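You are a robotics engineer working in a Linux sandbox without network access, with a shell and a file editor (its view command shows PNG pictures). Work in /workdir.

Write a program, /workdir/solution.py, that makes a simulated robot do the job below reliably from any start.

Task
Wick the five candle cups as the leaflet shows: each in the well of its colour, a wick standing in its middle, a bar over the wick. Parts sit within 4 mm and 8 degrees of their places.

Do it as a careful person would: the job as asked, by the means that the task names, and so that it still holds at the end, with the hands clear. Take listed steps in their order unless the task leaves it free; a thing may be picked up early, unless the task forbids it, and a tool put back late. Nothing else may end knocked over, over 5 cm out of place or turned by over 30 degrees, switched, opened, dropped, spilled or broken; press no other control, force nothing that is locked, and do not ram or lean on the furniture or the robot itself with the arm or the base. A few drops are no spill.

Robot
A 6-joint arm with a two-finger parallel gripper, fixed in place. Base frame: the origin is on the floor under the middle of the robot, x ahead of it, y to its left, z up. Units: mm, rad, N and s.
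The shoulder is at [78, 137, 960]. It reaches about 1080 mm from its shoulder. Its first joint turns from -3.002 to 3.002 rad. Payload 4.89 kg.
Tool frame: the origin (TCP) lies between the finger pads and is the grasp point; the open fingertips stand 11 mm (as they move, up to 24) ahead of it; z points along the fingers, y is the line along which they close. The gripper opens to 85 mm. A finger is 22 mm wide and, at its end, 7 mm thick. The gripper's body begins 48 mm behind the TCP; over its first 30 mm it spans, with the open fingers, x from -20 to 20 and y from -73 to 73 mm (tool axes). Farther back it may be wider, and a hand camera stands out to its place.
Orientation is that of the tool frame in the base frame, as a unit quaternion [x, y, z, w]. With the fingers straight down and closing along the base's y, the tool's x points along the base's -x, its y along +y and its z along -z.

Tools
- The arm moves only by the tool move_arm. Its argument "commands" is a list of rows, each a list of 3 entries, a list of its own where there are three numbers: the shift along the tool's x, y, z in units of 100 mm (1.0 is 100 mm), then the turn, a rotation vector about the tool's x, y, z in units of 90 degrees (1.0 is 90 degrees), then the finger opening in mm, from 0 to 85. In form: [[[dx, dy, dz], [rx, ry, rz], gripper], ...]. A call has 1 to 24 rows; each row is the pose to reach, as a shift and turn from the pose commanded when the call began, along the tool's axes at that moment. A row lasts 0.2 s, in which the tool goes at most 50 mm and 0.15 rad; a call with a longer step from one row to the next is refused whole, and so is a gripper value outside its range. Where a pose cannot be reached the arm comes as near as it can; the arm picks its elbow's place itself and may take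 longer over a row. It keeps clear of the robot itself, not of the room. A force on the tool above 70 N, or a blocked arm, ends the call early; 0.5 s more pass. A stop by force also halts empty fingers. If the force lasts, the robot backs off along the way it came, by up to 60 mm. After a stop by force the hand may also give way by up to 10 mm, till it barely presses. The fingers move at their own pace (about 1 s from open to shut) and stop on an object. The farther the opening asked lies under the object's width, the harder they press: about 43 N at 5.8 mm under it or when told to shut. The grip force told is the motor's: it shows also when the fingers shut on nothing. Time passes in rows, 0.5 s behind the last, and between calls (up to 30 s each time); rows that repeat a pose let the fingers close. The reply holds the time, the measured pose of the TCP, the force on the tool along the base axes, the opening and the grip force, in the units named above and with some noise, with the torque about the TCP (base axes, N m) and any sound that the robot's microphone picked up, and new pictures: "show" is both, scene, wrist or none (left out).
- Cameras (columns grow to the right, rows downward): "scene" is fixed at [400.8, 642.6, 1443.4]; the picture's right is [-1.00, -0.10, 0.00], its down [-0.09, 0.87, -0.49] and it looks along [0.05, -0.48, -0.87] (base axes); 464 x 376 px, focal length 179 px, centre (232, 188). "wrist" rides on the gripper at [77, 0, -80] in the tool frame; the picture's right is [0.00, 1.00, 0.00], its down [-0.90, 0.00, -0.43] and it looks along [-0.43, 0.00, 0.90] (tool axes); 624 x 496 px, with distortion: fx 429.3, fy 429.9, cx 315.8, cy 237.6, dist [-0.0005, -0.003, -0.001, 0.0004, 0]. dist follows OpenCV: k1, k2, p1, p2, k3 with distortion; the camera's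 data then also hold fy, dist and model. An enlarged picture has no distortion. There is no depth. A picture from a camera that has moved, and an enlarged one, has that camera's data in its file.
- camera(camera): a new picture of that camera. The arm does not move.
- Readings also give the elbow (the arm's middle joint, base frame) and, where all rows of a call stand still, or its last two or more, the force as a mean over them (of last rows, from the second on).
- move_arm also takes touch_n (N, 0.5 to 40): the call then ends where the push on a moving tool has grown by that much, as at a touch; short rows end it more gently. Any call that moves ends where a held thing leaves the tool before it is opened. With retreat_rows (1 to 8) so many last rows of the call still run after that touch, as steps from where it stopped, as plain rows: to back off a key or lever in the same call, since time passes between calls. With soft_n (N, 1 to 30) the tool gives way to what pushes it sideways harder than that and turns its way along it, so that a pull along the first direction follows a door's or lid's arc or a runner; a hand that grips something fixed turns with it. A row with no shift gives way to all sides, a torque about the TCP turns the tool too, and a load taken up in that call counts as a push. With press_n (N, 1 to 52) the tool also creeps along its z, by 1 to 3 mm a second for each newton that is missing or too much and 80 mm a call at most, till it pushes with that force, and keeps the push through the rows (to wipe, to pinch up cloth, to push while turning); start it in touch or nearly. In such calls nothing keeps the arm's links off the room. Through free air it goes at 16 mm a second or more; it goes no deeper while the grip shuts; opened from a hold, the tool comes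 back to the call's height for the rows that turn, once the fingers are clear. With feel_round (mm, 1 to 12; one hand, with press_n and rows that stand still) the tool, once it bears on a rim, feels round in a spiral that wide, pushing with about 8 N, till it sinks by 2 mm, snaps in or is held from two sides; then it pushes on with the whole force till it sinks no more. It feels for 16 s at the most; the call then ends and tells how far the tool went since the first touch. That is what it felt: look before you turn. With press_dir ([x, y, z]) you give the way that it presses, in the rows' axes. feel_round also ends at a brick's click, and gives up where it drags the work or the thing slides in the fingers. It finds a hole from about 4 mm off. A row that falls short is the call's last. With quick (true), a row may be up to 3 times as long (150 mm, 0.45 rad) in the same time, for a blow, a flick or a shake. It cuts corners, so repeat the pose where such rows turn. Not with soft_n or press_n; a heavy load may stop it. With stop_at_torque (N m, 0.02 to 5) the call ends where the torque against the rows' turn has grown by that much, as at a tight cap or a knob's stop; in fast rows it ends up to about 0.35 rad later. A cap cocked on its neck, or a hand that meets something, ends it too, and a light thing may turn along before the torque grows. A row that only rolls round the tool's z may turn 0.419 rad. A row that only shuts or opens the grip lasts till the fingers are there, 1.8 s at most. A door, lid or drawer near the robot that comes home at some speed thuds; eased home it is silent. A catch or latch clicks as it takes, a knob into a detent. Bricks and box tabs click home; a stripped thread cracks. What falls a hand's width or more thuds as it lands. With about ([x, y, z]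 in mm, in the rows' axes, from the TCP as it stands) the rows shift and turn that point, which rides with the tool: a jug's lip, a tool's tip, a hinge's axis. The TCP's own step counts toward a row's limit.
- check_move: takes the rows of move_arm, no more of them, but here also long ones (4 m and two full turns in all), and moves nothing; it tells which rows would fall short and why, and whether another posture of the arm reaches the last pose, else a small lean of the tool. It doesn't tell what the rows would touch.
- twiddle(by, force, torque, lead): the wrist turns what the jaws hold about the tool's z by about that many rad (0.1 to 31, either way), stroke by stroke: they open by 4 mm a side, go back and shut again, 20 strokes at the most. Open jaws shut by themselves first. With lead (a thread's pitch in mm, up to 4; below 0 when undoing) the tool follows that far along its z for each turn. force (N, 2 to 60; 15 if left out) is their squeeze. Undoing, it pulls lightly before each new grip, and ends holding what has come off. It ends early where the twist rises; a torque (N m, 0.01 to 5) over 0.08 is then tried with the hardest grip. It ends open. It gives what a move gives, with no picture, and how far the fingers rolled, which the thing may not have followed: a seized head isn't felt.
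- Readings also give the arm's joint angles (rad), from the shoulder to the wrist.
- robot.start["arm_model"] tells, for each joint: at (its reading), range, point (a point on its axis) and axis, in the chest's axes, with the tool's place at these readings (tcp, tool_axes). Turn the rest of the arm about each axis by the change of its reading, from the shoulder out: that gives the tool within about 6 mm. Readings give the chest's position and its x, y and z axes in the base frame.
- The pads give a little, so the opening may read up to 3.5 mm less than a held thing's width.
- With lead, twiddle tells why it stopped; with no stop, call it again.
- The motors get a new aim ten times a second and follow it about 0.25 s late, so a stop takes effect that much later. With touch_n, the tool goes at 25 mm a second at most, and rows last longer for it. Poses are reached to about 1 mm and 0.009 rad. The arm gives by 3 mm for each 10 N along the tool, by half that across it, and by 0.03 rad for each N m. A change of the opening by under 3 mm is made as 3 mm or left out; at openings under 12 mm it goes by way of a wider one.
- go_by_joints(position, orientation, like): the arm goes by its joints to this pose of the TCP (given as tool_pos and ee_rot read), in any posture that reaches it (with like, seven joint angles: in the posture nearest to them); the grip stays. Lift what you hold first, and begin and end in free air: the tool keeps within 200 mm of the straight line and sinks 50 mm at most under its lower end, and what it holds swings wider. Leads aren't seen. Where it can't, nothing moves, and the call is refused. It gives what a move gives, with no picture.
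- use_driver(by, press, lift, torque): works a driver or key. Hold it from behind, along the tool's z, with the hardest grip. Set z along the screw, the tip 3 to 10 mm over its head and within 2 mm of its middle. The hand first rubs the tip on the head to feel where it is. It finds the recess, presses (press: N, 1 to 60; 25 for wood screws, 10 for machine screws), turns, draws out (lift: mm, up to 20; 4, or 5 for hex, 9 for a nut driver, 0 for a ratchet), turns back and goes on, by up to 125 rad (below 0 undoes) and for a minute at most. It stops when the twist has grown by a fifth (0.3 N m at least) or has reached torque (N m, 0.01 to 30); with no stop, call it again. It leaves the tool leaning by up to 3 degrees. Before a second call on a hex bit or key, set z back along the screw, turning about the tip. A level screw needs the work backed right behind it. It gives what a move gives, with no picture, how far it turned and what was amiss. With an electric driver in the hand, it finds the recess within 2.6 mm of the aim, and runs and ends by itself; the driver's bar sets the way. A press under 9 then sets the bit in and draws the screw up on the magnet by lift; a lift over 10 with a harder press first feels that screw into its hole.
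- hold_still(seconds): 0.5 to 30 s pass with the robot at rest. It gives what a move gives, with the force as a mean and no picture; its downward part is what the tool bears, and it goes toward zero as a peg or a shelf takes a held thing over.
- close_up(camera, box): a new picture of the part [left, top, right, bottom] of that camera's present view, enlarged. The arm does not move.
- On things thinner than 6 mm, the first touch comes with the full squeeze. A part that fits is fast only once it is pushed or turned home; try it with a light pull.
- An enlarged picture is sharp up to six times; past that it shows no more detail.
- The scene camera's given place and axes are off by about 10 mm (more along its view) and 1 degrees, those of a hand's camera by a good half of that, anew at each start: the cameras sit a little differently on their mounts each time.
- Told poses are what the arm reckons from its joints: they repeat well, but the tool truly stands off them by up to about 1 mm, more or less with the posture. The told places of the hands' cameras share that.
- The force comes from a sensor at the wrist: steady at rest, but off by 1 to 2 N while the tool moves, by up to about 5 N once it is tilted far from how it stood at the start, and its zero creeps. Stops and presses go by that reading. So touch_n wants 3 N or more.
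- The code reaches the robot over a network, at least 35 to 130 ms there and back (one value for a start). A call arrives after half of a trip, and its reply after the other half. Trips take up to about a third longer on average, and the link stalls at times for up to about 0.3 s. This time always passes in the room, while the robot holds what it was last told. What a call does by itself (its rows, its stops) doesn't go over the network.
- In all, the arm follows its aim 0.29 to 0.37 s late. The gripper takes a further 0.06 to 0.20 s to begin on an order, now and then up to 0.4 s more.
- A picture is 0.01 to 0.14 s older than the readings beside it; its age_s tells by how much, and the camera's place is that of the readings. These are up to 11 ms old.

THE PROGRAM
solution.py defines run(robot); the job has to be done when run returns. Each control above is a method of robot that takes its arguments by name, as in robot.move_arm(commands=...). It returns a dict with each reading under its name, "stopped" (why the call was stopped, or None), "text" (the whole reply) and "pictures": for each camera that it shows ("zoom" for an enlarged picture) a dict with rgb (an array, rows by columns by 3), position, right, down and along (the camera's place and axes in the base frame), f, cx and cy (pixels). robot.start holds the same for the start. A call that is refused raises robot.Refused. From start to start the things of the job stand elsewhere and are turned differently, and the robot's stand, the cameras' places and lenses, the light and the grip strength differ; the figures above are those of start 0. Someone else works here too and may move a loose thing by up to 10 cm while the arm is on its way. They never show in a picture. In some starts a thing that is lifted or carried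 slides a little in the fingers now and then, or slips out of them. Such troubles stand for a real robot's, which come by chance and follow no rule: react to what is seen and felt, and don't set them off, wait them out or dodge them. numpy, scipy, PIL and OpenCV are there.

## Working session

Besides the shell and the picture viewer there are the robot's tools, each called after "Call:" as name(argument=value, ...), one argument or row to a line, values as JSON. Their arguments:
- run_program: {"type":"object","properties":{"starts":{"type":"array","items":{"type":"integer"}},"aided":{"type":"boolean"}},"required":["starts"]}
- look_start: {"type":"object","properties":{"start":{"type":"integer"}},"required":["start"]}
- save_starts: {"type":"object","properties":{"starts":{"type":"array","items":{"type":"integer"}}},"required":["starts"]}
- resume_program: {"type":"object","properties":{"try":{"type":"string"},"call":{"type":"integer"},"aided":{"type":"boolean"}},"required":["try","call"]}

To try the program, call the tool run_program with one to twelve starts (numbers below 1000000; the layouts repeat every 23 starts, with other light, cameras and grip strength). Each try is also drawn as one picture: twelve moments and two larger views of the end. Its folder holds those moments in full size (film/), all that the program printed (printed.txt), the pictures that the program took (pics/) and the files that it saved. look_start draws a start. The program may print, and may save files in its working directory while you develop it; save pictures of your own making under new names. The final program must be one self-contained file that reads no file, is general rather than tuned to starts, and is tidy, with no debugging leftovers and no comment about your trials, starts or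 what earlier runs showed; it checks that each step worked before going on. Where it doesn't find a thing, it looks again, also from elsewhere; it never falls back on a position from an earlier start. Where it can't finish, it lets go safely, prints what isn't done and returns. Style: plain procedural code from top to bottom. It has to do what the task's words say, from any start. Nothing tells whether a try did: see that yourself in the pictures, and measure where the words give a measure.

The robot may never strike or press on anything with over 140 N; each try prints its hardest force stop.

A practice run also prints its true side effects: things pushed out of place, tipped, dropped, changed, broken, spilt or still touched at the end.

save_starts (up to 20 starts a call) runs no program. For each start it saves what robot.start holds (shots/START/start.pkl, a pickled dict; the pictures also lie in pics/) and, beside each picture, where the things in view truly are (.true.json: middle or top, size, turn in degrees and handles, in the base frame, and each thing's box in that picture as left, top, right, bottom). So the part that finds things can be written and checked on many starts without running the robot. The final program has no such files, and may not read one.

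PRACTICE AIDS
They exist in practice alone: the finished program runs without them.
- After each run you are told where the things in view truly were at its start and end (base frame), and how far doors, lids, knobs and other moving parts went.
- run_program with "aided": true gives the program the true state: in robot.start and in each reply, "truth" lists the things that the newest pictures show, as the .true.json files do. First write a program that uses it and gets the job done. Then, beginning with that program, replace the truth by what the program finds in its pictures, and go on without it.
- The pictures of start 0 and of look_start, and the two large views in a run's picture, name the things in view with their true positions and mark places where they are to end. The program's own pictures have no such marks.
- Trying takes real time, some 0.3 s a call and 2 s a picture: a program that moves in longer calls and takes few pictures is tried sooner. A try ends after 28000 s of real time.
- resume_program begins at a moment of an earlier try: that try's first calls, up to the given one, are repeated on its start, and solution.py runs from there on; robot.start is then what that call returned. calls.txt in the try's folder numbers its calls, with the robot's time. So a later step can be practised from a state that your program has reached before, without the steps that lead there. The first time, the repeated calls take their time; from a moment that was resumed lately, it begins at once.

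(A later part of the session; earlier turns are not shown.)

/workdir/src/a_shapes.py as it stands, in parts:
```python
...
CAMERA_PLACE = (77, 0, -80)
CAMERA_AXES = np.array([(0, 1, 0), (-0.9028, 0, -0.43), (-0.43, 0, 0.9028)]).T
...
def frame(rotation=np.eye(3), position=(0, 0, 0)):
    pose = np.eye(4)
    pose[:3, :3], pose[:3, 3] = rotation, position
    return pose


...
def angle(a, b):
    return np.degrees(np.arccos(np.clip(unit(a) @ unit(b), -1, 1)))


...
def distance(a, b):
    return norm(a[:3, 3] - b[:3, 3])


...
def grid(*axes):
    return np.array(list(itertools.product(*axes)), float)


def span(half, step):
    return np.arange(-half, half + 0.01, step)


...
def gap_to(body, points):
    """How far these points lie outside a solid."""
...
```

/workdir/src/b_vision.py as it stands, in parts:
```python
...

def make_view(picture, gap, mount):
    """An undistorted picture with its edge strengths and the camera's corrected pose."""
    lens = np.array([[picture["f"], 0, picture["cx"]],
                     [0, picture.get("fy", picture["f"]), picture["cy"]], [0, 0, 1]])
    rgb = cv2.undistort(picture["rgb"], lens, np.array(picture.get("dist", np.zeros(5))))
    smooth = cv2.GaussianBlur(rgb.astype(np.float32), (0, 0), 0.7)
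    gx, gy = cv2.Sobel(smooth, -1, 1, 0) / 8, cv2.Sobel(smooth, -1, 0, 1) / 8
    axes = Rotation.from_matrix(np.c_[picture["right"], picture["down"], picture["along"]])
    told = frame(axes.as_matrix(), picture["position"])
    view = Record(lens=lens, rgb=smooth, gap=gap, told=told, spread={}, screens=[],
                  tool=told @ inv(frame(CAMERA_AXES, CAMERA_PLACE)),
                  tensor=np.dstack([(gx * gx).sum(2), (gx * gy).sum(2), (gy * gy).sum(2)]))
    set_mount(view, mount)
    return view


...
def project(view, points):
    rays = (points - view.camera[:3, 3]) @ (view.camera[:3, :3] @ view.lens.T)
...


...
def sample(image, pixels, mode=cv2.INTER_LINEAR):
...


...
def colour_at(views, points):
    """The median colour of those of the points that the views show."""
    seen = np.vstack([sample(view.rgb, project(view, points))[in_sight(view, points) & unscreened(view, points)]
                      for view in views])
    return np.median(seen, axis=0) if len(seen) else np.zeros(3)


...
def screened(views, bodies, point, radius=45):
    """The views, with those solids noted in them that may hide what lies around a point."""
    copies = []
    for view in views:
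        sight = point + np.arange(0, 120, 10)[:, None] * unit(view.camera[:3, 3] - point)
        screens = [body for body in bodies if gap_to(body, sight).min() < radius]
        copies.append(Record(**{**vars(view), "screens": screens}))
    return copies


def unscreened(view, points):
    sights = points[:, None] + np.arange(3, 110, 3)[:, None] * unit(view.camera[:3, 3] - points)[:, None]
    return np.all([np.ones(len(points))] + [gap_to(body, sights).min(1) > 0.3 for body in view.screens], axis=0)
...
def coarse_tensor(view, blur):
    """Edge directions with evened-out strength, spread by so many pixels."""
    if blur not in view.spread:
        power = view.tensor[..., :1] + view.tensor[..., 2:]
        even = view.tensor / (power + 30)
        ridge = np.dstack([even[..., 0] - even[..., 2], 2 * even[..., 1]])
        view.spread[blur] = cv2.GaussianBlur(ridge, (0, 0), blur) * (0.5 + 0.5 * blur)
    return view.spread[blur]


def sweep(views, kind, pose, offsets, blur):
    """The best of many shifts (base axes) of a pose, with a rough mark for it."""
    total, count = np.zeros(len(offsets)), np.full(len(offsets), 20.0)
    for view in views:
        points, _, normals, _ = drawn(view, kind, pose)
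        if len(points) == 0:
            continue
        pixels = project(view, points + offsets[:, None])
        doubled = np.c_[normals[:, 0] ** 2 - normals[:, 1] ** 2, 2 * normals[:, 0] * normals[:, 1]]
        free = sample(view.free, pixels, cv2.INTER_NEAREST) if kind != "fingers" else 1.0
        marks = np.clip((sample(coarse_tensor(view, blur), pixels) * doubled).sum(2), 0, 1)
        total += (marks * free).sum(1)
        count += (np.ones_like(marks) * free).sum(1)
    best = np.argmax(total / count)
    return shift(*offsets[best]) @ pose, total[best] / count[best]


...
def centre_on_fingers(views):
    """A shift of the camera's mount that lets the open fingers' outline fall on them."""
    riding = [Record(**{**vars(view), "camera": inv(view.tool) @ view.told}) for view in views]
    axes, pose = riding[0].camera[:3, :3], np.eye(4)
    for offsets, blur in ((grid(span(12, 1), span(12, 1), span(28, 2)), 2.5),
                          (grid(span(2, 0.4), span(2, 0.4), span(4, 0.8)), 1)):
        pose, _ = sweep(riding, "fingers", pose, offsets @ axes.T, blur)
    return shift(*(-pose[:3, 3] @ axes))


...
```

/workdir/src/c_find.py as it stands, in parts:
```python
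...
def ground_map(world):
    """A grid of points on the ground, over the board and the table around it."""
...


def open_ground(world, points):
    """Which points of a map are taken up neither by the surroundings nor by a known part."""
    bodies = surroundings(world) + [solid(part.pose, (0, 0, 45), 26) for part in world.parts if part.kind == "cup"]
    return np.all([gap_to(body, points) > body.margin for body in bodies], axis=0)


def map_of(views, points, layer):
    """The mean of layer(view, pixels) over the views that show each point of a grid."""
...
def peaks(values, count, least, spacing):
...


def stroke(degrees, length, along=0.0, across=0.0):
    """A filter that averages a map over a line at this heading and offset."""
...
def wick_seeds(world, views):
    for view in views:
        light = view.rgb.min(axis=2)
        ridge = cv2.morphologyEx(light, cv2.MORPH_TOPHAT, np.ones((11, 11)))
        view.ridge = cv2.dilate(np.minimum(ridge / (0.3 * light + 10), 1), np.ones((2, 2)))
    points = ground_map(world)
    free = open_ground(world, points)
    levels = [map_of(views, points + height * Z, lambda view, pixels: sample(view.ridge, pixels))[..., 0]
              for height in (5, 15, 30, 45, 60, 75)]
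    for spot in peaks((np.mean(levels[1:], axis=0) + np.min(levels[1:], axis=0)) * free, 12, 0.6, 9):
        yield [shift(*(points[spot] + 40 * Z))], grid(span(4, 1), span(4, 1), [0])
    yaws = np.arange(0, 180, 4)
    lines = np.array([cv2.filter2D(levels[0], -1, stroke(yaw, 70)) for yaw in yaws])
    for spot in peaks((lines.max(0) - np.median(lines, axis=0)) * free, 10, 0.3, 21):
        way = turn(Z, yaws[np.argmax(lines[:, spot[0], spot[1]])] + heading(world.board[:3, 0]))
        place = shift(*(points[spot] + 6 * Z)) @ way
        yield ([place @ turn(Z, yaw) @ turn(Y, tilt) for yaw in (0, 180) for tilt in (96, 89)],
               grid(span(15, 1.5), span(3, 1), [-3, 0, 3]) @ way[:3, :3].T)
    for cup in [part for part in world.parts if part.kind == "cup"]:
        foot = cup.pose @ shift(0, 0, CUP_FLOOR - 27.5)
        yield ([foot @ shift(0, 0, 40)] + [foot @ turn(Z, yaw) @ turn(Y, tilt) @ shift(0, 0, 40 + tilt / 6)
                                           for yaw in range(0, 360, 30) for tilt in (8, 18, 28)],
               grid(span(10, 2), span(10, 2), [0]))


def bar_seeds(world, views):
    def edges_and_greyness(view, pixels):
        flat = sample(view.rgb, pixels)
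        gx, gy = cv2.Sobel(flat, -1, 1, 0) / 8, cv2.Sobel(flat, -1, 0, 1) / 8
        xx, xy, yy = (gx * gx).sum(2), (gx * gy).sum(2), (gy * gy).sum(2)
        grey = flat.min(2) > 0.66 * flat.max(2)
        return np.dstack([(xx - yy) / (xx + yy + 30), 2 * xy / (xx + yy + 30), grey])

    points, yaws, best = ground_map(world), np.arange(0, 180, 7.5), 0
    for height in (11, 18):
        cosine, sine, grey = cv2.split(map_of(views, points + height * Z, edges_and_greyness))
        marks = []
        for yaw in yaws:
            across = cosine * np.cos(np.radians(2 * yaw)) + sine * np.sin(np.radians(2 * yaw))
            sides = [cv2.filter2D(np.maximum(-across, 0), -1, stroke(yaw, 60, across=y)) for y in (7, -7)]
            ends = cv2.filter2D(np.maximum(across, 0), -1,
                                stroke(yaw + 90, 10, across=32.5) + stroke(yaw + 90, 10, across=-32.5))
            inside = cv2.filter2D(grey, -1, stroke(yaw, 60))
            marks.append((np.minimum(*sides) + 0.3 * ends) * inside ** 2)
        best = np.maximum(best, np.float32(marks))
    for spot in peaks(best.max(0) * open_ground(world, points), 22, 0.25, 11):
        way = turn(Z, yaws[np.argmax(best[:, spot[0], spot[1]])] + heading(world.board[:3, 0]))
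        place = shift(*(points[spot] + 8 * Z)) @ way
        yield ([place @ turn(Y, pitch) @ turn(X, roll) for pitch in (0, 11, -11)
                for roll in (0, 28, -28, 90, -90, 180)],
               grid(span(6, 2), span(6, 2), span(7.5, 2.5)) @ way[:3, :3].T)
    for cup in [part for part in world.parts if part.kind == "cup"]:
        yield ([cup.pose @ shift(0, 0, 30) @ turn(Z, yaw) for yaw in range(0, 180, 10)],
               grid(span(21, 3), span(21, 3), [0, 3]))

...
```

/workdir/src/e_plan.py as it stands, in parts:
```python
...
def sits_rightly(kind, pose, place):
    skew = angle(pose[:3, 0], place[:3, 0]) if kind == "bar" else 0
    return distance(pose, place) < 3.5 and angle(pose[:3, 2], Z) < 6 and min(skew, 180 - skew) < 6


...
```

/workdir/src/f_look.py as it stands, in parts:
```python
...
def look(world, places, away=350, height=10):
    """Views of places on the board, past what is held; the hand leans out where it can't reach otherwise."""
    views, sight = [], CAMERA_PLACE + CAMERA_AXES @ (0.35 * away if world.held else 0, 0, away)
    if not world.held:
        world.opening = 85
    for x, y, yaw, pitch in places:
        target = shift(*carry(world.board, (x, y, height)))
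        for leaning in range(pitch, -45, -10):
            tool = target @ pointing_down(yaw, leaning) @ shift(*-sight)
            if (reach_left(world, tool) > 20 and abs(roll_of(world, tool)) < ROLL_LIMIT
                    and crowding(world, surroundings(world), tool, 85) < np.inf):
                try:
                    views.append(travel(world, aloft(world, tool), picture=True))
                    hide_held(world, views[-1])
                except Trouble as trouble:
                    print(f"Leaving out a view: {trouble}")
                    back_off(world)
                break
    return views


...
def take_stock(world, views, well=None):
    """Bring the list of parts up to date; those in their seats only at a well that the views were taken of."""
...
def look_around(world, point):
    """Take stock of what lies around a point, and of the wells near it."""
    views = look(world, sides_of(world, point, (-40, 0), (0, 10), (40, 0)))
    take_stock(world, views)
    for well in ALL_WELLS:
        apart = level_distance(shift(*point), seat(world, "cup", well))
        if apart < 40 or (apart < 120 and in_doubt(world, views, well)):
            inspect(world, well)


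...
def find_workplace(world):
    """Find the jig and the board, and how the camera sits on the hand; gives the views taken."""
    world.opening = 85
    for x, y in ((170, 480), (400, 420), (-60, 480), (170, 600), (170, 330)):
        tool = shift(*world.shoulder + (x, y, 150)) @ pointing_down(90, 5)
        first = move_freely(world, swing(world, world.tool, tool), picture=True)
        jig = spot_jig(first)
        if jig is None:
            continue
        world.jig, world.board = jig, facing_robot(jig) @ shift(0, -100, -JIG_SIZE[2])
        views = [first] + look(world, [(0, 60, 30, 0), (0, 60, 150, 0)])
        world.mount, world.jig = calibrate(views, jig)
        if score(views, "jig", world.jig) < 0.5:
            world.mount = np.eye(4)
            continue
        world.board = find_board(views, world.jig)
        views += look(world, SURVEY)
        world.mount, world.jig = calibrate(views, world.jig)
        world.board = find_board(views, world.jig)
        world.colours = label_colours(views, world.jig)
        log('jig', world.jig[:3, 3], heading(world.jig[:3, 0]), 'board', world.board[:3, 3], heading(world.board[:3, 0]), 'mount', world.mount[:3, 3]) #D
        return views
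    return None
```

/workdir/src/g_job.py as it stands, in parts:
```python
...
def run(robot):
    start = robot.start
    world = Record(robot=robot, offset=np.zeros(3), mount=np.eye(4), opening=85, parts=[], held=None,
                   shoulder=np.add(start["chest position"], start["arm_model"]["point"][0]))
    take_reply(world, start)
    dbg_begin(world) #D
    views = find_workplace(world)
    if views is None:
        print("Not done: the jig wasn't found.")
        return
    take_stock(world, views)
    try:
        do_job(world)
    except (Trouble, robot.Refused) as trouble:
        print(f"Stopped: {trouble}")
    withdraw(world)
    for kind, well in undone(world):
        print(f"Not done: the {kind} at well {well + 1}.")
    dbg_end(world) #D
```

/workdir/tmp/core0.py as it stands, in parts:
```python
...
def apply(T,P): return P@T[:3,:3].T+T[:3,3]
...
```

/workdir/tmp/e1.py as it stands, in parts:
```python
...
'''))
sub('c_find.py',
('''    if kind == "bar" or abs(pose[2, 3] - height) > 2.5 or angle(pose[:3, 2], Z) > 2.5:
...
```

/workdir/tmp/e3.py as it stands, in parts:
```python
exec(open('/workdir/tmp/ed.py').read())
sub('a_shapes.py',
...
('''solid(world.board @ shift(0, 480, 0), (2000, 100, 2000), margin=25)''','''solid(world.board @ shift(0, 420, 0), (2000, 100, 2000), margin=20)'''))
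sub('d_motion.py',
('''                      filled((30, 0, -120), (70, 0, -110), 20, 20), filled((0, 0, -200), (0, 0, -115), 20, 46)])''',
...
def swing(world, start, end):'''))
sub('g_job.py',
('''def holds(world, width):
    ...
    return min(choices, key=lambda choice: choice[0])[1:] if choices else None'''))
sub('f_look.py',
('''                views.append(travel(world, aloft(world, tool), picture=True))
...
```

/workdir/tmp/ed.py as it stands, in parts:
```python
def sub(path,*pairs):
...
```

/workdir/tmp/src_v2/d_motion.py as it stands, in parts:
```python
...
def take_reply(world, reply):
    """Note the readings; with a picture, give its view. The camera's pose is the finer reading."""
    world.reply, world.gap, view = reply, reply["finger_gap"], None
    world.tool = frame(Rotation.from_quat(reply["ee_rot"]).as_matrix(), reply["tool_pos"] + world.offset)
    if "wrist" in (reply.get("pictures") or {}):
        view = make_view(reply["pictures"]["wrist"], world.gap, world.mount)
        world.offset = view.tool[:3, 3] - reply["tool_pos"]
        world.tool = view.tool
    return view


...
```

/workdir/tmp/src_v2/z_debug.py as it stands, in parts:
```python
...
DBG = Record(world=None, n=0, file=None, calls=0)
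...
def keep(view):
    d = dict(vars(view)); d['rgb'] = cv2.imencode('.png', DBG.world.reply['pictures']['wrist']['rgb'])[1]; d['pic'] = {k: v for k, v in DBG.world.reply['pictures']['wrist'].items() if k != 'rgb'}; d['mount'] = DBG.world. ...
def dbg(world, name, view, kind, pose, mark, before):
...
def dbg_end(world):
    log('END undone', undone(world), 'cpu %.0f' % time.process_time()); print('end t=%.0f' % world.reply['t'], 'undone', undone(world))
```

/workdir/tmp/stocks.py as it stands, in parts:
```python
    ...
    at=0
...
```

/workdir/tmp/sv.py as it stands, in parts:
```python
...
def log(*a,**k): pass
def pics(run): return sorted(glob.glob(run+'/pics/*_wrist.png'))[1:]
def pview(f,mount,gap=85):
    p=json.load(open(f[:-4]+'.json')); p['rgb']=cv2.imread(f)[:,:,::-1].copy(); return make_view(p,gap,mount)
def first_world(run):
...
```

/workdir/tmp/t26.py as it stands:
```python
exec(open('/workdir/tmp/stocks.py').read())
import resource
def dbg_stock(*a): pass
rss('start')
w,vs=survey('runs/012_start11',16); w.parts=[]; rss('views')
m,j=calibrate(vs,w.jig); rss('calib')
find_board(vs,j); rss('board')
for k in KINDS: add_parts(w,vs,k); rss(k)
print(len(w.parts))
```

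```bash
cd /workdir && python - <<'E'
exec(open('tmp/ed.py').read())
sub('b_vision.py',
('''def make_view(picture, gap, mount):
''','''def told_place(reply):
    """The camera's told place in the tool's frame; differences within the readings' noise don't count."""
    place = Rotation.from_quat(reply["ee_rot"]).inv().apply(
        np.subtract(reply["pictures"]["wrist"]["position"], reply["tool_pos"]))
    return np.where(abs(place - CAMERA_PLACE) < (1.3, 1.3, 0.6), CAMERA_PLACE, place)


def make_view(picture, gap, mount, place=CAMERA_PLACE):
'''),
('''rgb=smooth, gap=gap''','''rgb=np.uint8(smooth + 0.5), gap=gap'''),
('''inv(frame(CAMERA_AXES, CAMERA_PLACE)),''','''inv(frame(CAMERA_AXES, place)),'''),
('''    if blur not in view.spread:
''','''    if blur not in view.spread:
        view.spread.clear()
'''),
('''        pixels = project(view, points + offsets[:, None])
        doubled = np.c_[normals[:, 0] ** 2 - normals[:, 1] ** 2, 2 * normals[:, 0] * normals[:, 1]]
        free = sample(view.free, pixels, cv2.INTER_NEAREST) if kind != "fingers" else 1.0
        marks = np.clip((sample(coarse_tensor(view, blur), pixels) * doubled).sum(2), 0, 1)
        total += (marks * free).sum(1)
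        count += (np.ones_like(marks) * free).sum(1)
''','''        doubled = np.c_[normals[:, 0] ** 2 - normals[:, 1] ** 2, 2 * normals[:, 0] * normals[:, 1]]
        for batch in np.array_split(np.arange(len(offsets)), len(offsets) // 300 + 1):
            pixels = project(view, points + offsets[batch, None])
            marks = np.clip(np.einsum("ijk,jk->ij", sample(coarse_tensor(view, blur), pixels), doubled), 0, 1)
            free = np.ones_like(marks) if kind == "fingers" else sample(view.free, pixels, cv2.INTER_NEAREST)
            total[batch] += (marks * free).sum(1)
            count[batch] += free.sum(1)
'''),
('''grid(span(12, 1), span(12, 1), span(28, 2))''','''grid(span(14, 1), span(14, 1), span(32, 2))'''),
('''    for view in views]
    axes, pose''' if False else '''for view in views]
    axes, pose''','''for view in views[:5]]
    axes, pose'''),
)
sub('c_find.py',
('''    for view in views:
        light = view.rgb.min(axis=2)
        ridge = cv2.morphologyEx(light, cv2.MORPH_TOPHAT, np.ones((11, 11)))
        view.ridge = cv2.dilate(np.minimum(ridge / (0.3 * light + 10), 1), np.ones((2, 2)))
    points = ground_map(world)
    free = open_ground(world, points)
    levels = [map_of(views, points + height * Z, lambda view, pixels: sample(view.ridge, pixels))[..., 0]
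              for height in (5, 15, 30, 45, 60, 75)]
''','''    def thin_and_light(view, pixels):
        light = view.rgb.min(axis=2)
        ridge = cv2.morphologyEx(light, cv2.MORPH_TOPHAT, np.ones((11, 11))) / (0.3 * np.float32(light) + 10)
        return sample(cv2.dilate(np.minimum(ridge, 1), np.ones((2, 2))), pixels)

    points = ground_map(world)
    free = open_ground(world, points)
    levels = [map_of(views, points + height * Z, thin_and_light)[..., 0] for height in (5, 15, 30, 45, 60, 75)]
'''),
('''    lines = np.array([cv2.filter2D(levels[0], -1, stroke(yaw, 70)) for yaw in yaws])
    for spot in peaks((lines.max(0) - np.median(lines, axis=0)) * free, 10, 0.3, 21):
''','''    lines = np.array([np.uint8(250 * cv2.filter2D(levels[0], -1, stroke(yaw, 70)) + 1) for yaw in yaws])
    standing_out = cv2.GaussianBlur((lines.max(0) - np.median(lines, axis=0)) / 250, (3, 3), 0.4)
    for spot in peaks(standing_out * free, 10, 0.3, 21):
'''),
('''        flat = sample(view.rgb, pixels)
''','''        flat = sample(np.float32(view.rgb), pixels)
'''),
('''    points, yaws, best = ground_map(world), np.arange(0, 180, 7.5), 0
''','''    points, yaws = ground_map(world), np.arange(0, 180, 7.5)
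    marks = np.zeros((len(yaws),) + points.shape[:2], np.float32)
'''),
('''        marks = []
        for yaw in yaws:
''','''        for k, yaw in enumerate(yaws):
'''),
('''            marks.append((np.minimum(*sides) + 0.3 * ends) * inside ** 2)
        best = np.maximum(best, np.float32(marks))
    for spot in peaks(best.max(0) *''','''            marks[k] = np.maximum(marks[k], (np.minimum(*sides) + 0.3 * ends) * inside ** 2)
    for spot in peaks(marks.max(0) *'''),
('''np.argmax(best[:, spot[0], spot[1]])''','''np.argmax(marks[:, spot[0], spot[1]])'''),
('''    return np.all([gap_to(body, points) > body.margin for body in bodies], axis=0)''',
 '''    return np.all([gap_to(body, points) > body.margin for body in bodies], axis=0)'''),
)
sub('d_motion.py',('''world.gap, world.mount)''','''world.gap, world.mount, world.camera_place)'''))
sub('e_plan.py',
('''    return distance(pose, place) < 3.5 and angle(pose[:3, 2], Z) < 6 and min(skew, 180 - skew) < 6''',
'''    return (distance(pose, place) < (6 if kind == "cup" else 3.5)
            and angle(pose[:3, 2], Z) < 6 and min(skew, 180 - skew) < 6)'''))
sub('f_look.py',
('''"""Find the jig and the board, and how the camera sits on the hand; gives the views taken."""''',
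 '''"""Find the jig, the board and the parts, and how the camera sits on the hand; tells whether it did."""'''),
('''        return views
    return None''','''        take_stock(world, views)
        return True
    return False
'''))
sub('g_job.py',
('''parts=[], held=None,
                   shoulder''','''parts=[], held=None,
                   camera_place=told_place(start),
                   shoulder'''),
('''    views = find_workplace(world)
    if views is None:
''','''    if not find_workplace(world):
'''),
('''    take_stock(world, views)
    try:''','''    try:'''))
sub('z_debug.py',("d.pop('ridge', None); ","d['place'] = DBG.world.camera_place; "),("'cpu %.0f' % time.process_time())","'cpu %.0f' % time.process_time(), 'MB', __import__('resource').getrusage(0).ru_maxrss // 1024)"))
E
sed -i 's/return make_view(p,gap,mount)/return make_view(p,gap,mount,PLACE[0])/; s/^def pics/PLACE=[CAMERA_PLACE]\ndef pics/' tmp/sv.py
python tmp/t26.py; grep -B3 -A22 TROUBLE runs/012_start18/log.txt | sed 's/c[0-4]([^)]*) *//g; s/w([^)]*) *//g' | cut -c1-170
```

```text
start peak 79 MB now 79 cpu 0.6
views peak 176 MB now 177 cpu 1.2
calib peak 217 MB now 218 cpu 3.1
board peak 217 MB now 218 cpu 6.1
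cup peak 222 MB now 222 cpu 10.9
wick peak 269 MB now 233 cpu 17.2
bar peak 312 MB now 237 cpu 31.1
15
 125   348s   put missed 0.4 off [ 0.3 -0. ] force [-0.1, -0.1, 0.7] stopped in row 3: the force on the tool 
 127   352s     left bar mark 0.75 d [ 0.4 -0.1  0. ] rot [ 0. -0. -0.] vs truth [-0.1 -0.4  0.3] tilt 0/0
 127   352s      in cup: standing 0.73 leaning 0.75 tilt 2
 127   352s TROUBLE [149.3 690.5 898.5] no way to hold a bar
 131   370s stock bar [596.9 721.8 753.4] -> [596.8 722.1 753.8] tilt 7.7 mark 0.71
 131   370s stock bar [631.3 594.8 762.5] -> [631.7 595.  762.8] tilt 11.3 mark 0.62
 131   370s stock bar [528.  725.6 753. ] -> [528.  725.1 753.4] tilt 10.1 mark 0.69
 131   370s parts: b(596,722,753 t7 0.71) b(631,595,762 t11 0.62) b(527,725,753 t10 0.69) b(110,690,820 t0 0.66) b(183,690,820 t0 0.83)
 131   370s pick bar [631.7 595.  762.8] tilt 11 -> well 2 2 cost 8 grip 16/34 lean 8
 132   376s     pick bar mark 0.75 d [-0.  -0.5  0. ] rot [-0.8  1.  -0.3] vs truth [ 0.6 -1.5  0.8] tilt 12/13
 134   380s   grip missed 0.1 gap 16.1 force 15 None
 135   384s     hold bar mark 0.68 d [-0.   1.1 -0.5] rot [ 1.  -0.4  0.6] vs truth [ 0.3 -1.1  0.7] tilt 1/2
 135   384s     target cup mark 0.66 d [ 0.2 -0.2 -0. ] rot [-0. -0.  0.] vs truth [ 0.8 -1.5  0.8] tilt 0/0
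 135   384s      in cup: standing 0.76 leaning 0.77 tilt 2
 135   384s     target wick mark 0.76 d [ 0.   0.2 -0. ] rot [-0. -0.  0.] vs truth [ 0.8 -1.4  0.8] tilt 0/0
 137   389s   put missed 0.3 off [0.1 0.5] force [-0.9, 0.6, 1.2] stopped in row 3: the force on the tool 
 139   393s     left bar mark 0.74 d [-0.2  0.   0. ] rot [ 0.  -0.1 -0.2] vs truth [ 0.3 -1.2  0.3] tilt 0/0
 139   393s      in cup: standing 0.62 leaning 0.62 tilt 12
 139   393s pick bar [596.8 722.1 753.8] tilt 7 -> well 3 3 cost 3 grip 16/34 lean 11
 140   397s     pick bar mark 0.78 d [-0.3  0.3 -0. ] rot [3.1 0.8 0.2] vs truth [-0.5 -0.6  1.8] tilt 7/7
 142   401s   grip missed -0.3 gap 16.1 force 14 None
 143   405s     hold bar mark 0.72 d [ 0.1  0.6 -0.6] rot [-1.5 -0.5 -0.3] vs truth [-0.3 -1.5  0.6] tilt 1/1
 143   405s     target cup mark 0.70 d [-0.2 -0.1 -0. ] rot [ 0. -0.  0.] vs truth [ 0.4 -1.3  0.8] tilt 0/0
 143   405s      in cup: standing 0.78 leaning 0.79 tilt 3
 143   405s     target wick mark 0.78 d [ 0.  -0.2 -0. ] rot [-0. -0. -0.] vs truth [ 0.2 -1.2  0.8] tilt 0/0
 145   410s   put missed 0.4 off [-0.3 -0.1] force [-1.2, 0.2, 1.4] stopped in row 3: the force on the tool 
```

```bash
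cd /workdir && ls && wc -l src/*.py && python tmp/build.py && wc -l solution.py && cat tmp/build.py && cat tmp/t25.py
```

```text
pics
runs
shots
solution.py
src
start0
tmp
  262 src/a_shapes.py
  298 src/b_vision.py
  248 src/c_find.py
  209 src/d_motion.py
  158 src/e_plan.py
  180 src/f_look.py
  293 src/g_job.py
   52 src/z_debug.py
 1700 total
1707 lines
1707 solution.py
import glob,sys
final=len(sys.argv)>1
out=''
for f in sorted(glob.glob('/workdir/src/*.py')):
    if final and 'z_debug' in f: continue
    s=open(f).read()
    if final: s=''.join(l for l in s.splitlines(True) if not l.rstrip().endswith('#D'))
    out+=('\n' if out else '')+s
open('/workdir/solution.py','w').write(out)
compile(out,'solution.py','exec'); print(len(out.splitlines()),'lines')
exec(open('/workdir/tmp/stocks.py').read())
src=open('/workdir/tmp/t22.py').read(); exec(src[src.index('NAME='):src.index('def feats')])
NAME['cup']='candle cup'
def dbg_stock(*a): pass
cv2.setNumThreads(1)
for run in sys.argv[1:]:
    w,vs=survey(run); w.parts=[]; t0=time.time(); take_stock(w,vs)
    o=''
    for kind in KINDS:
        T=truths(run,kind); P=[p for p in w.parts if p.kind==kind]
        o+=' %s %d'%(kind,len(P))+''.join(' ?(%d,%d,%d %.2f)'%(*p.pose[:3,3],p.mark) for p in P if norm(T-p.pose[:3,3],axis=1).min()>3)
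    print(run,o,'%.0fs'%(time.time()-t0),flush=True)
```

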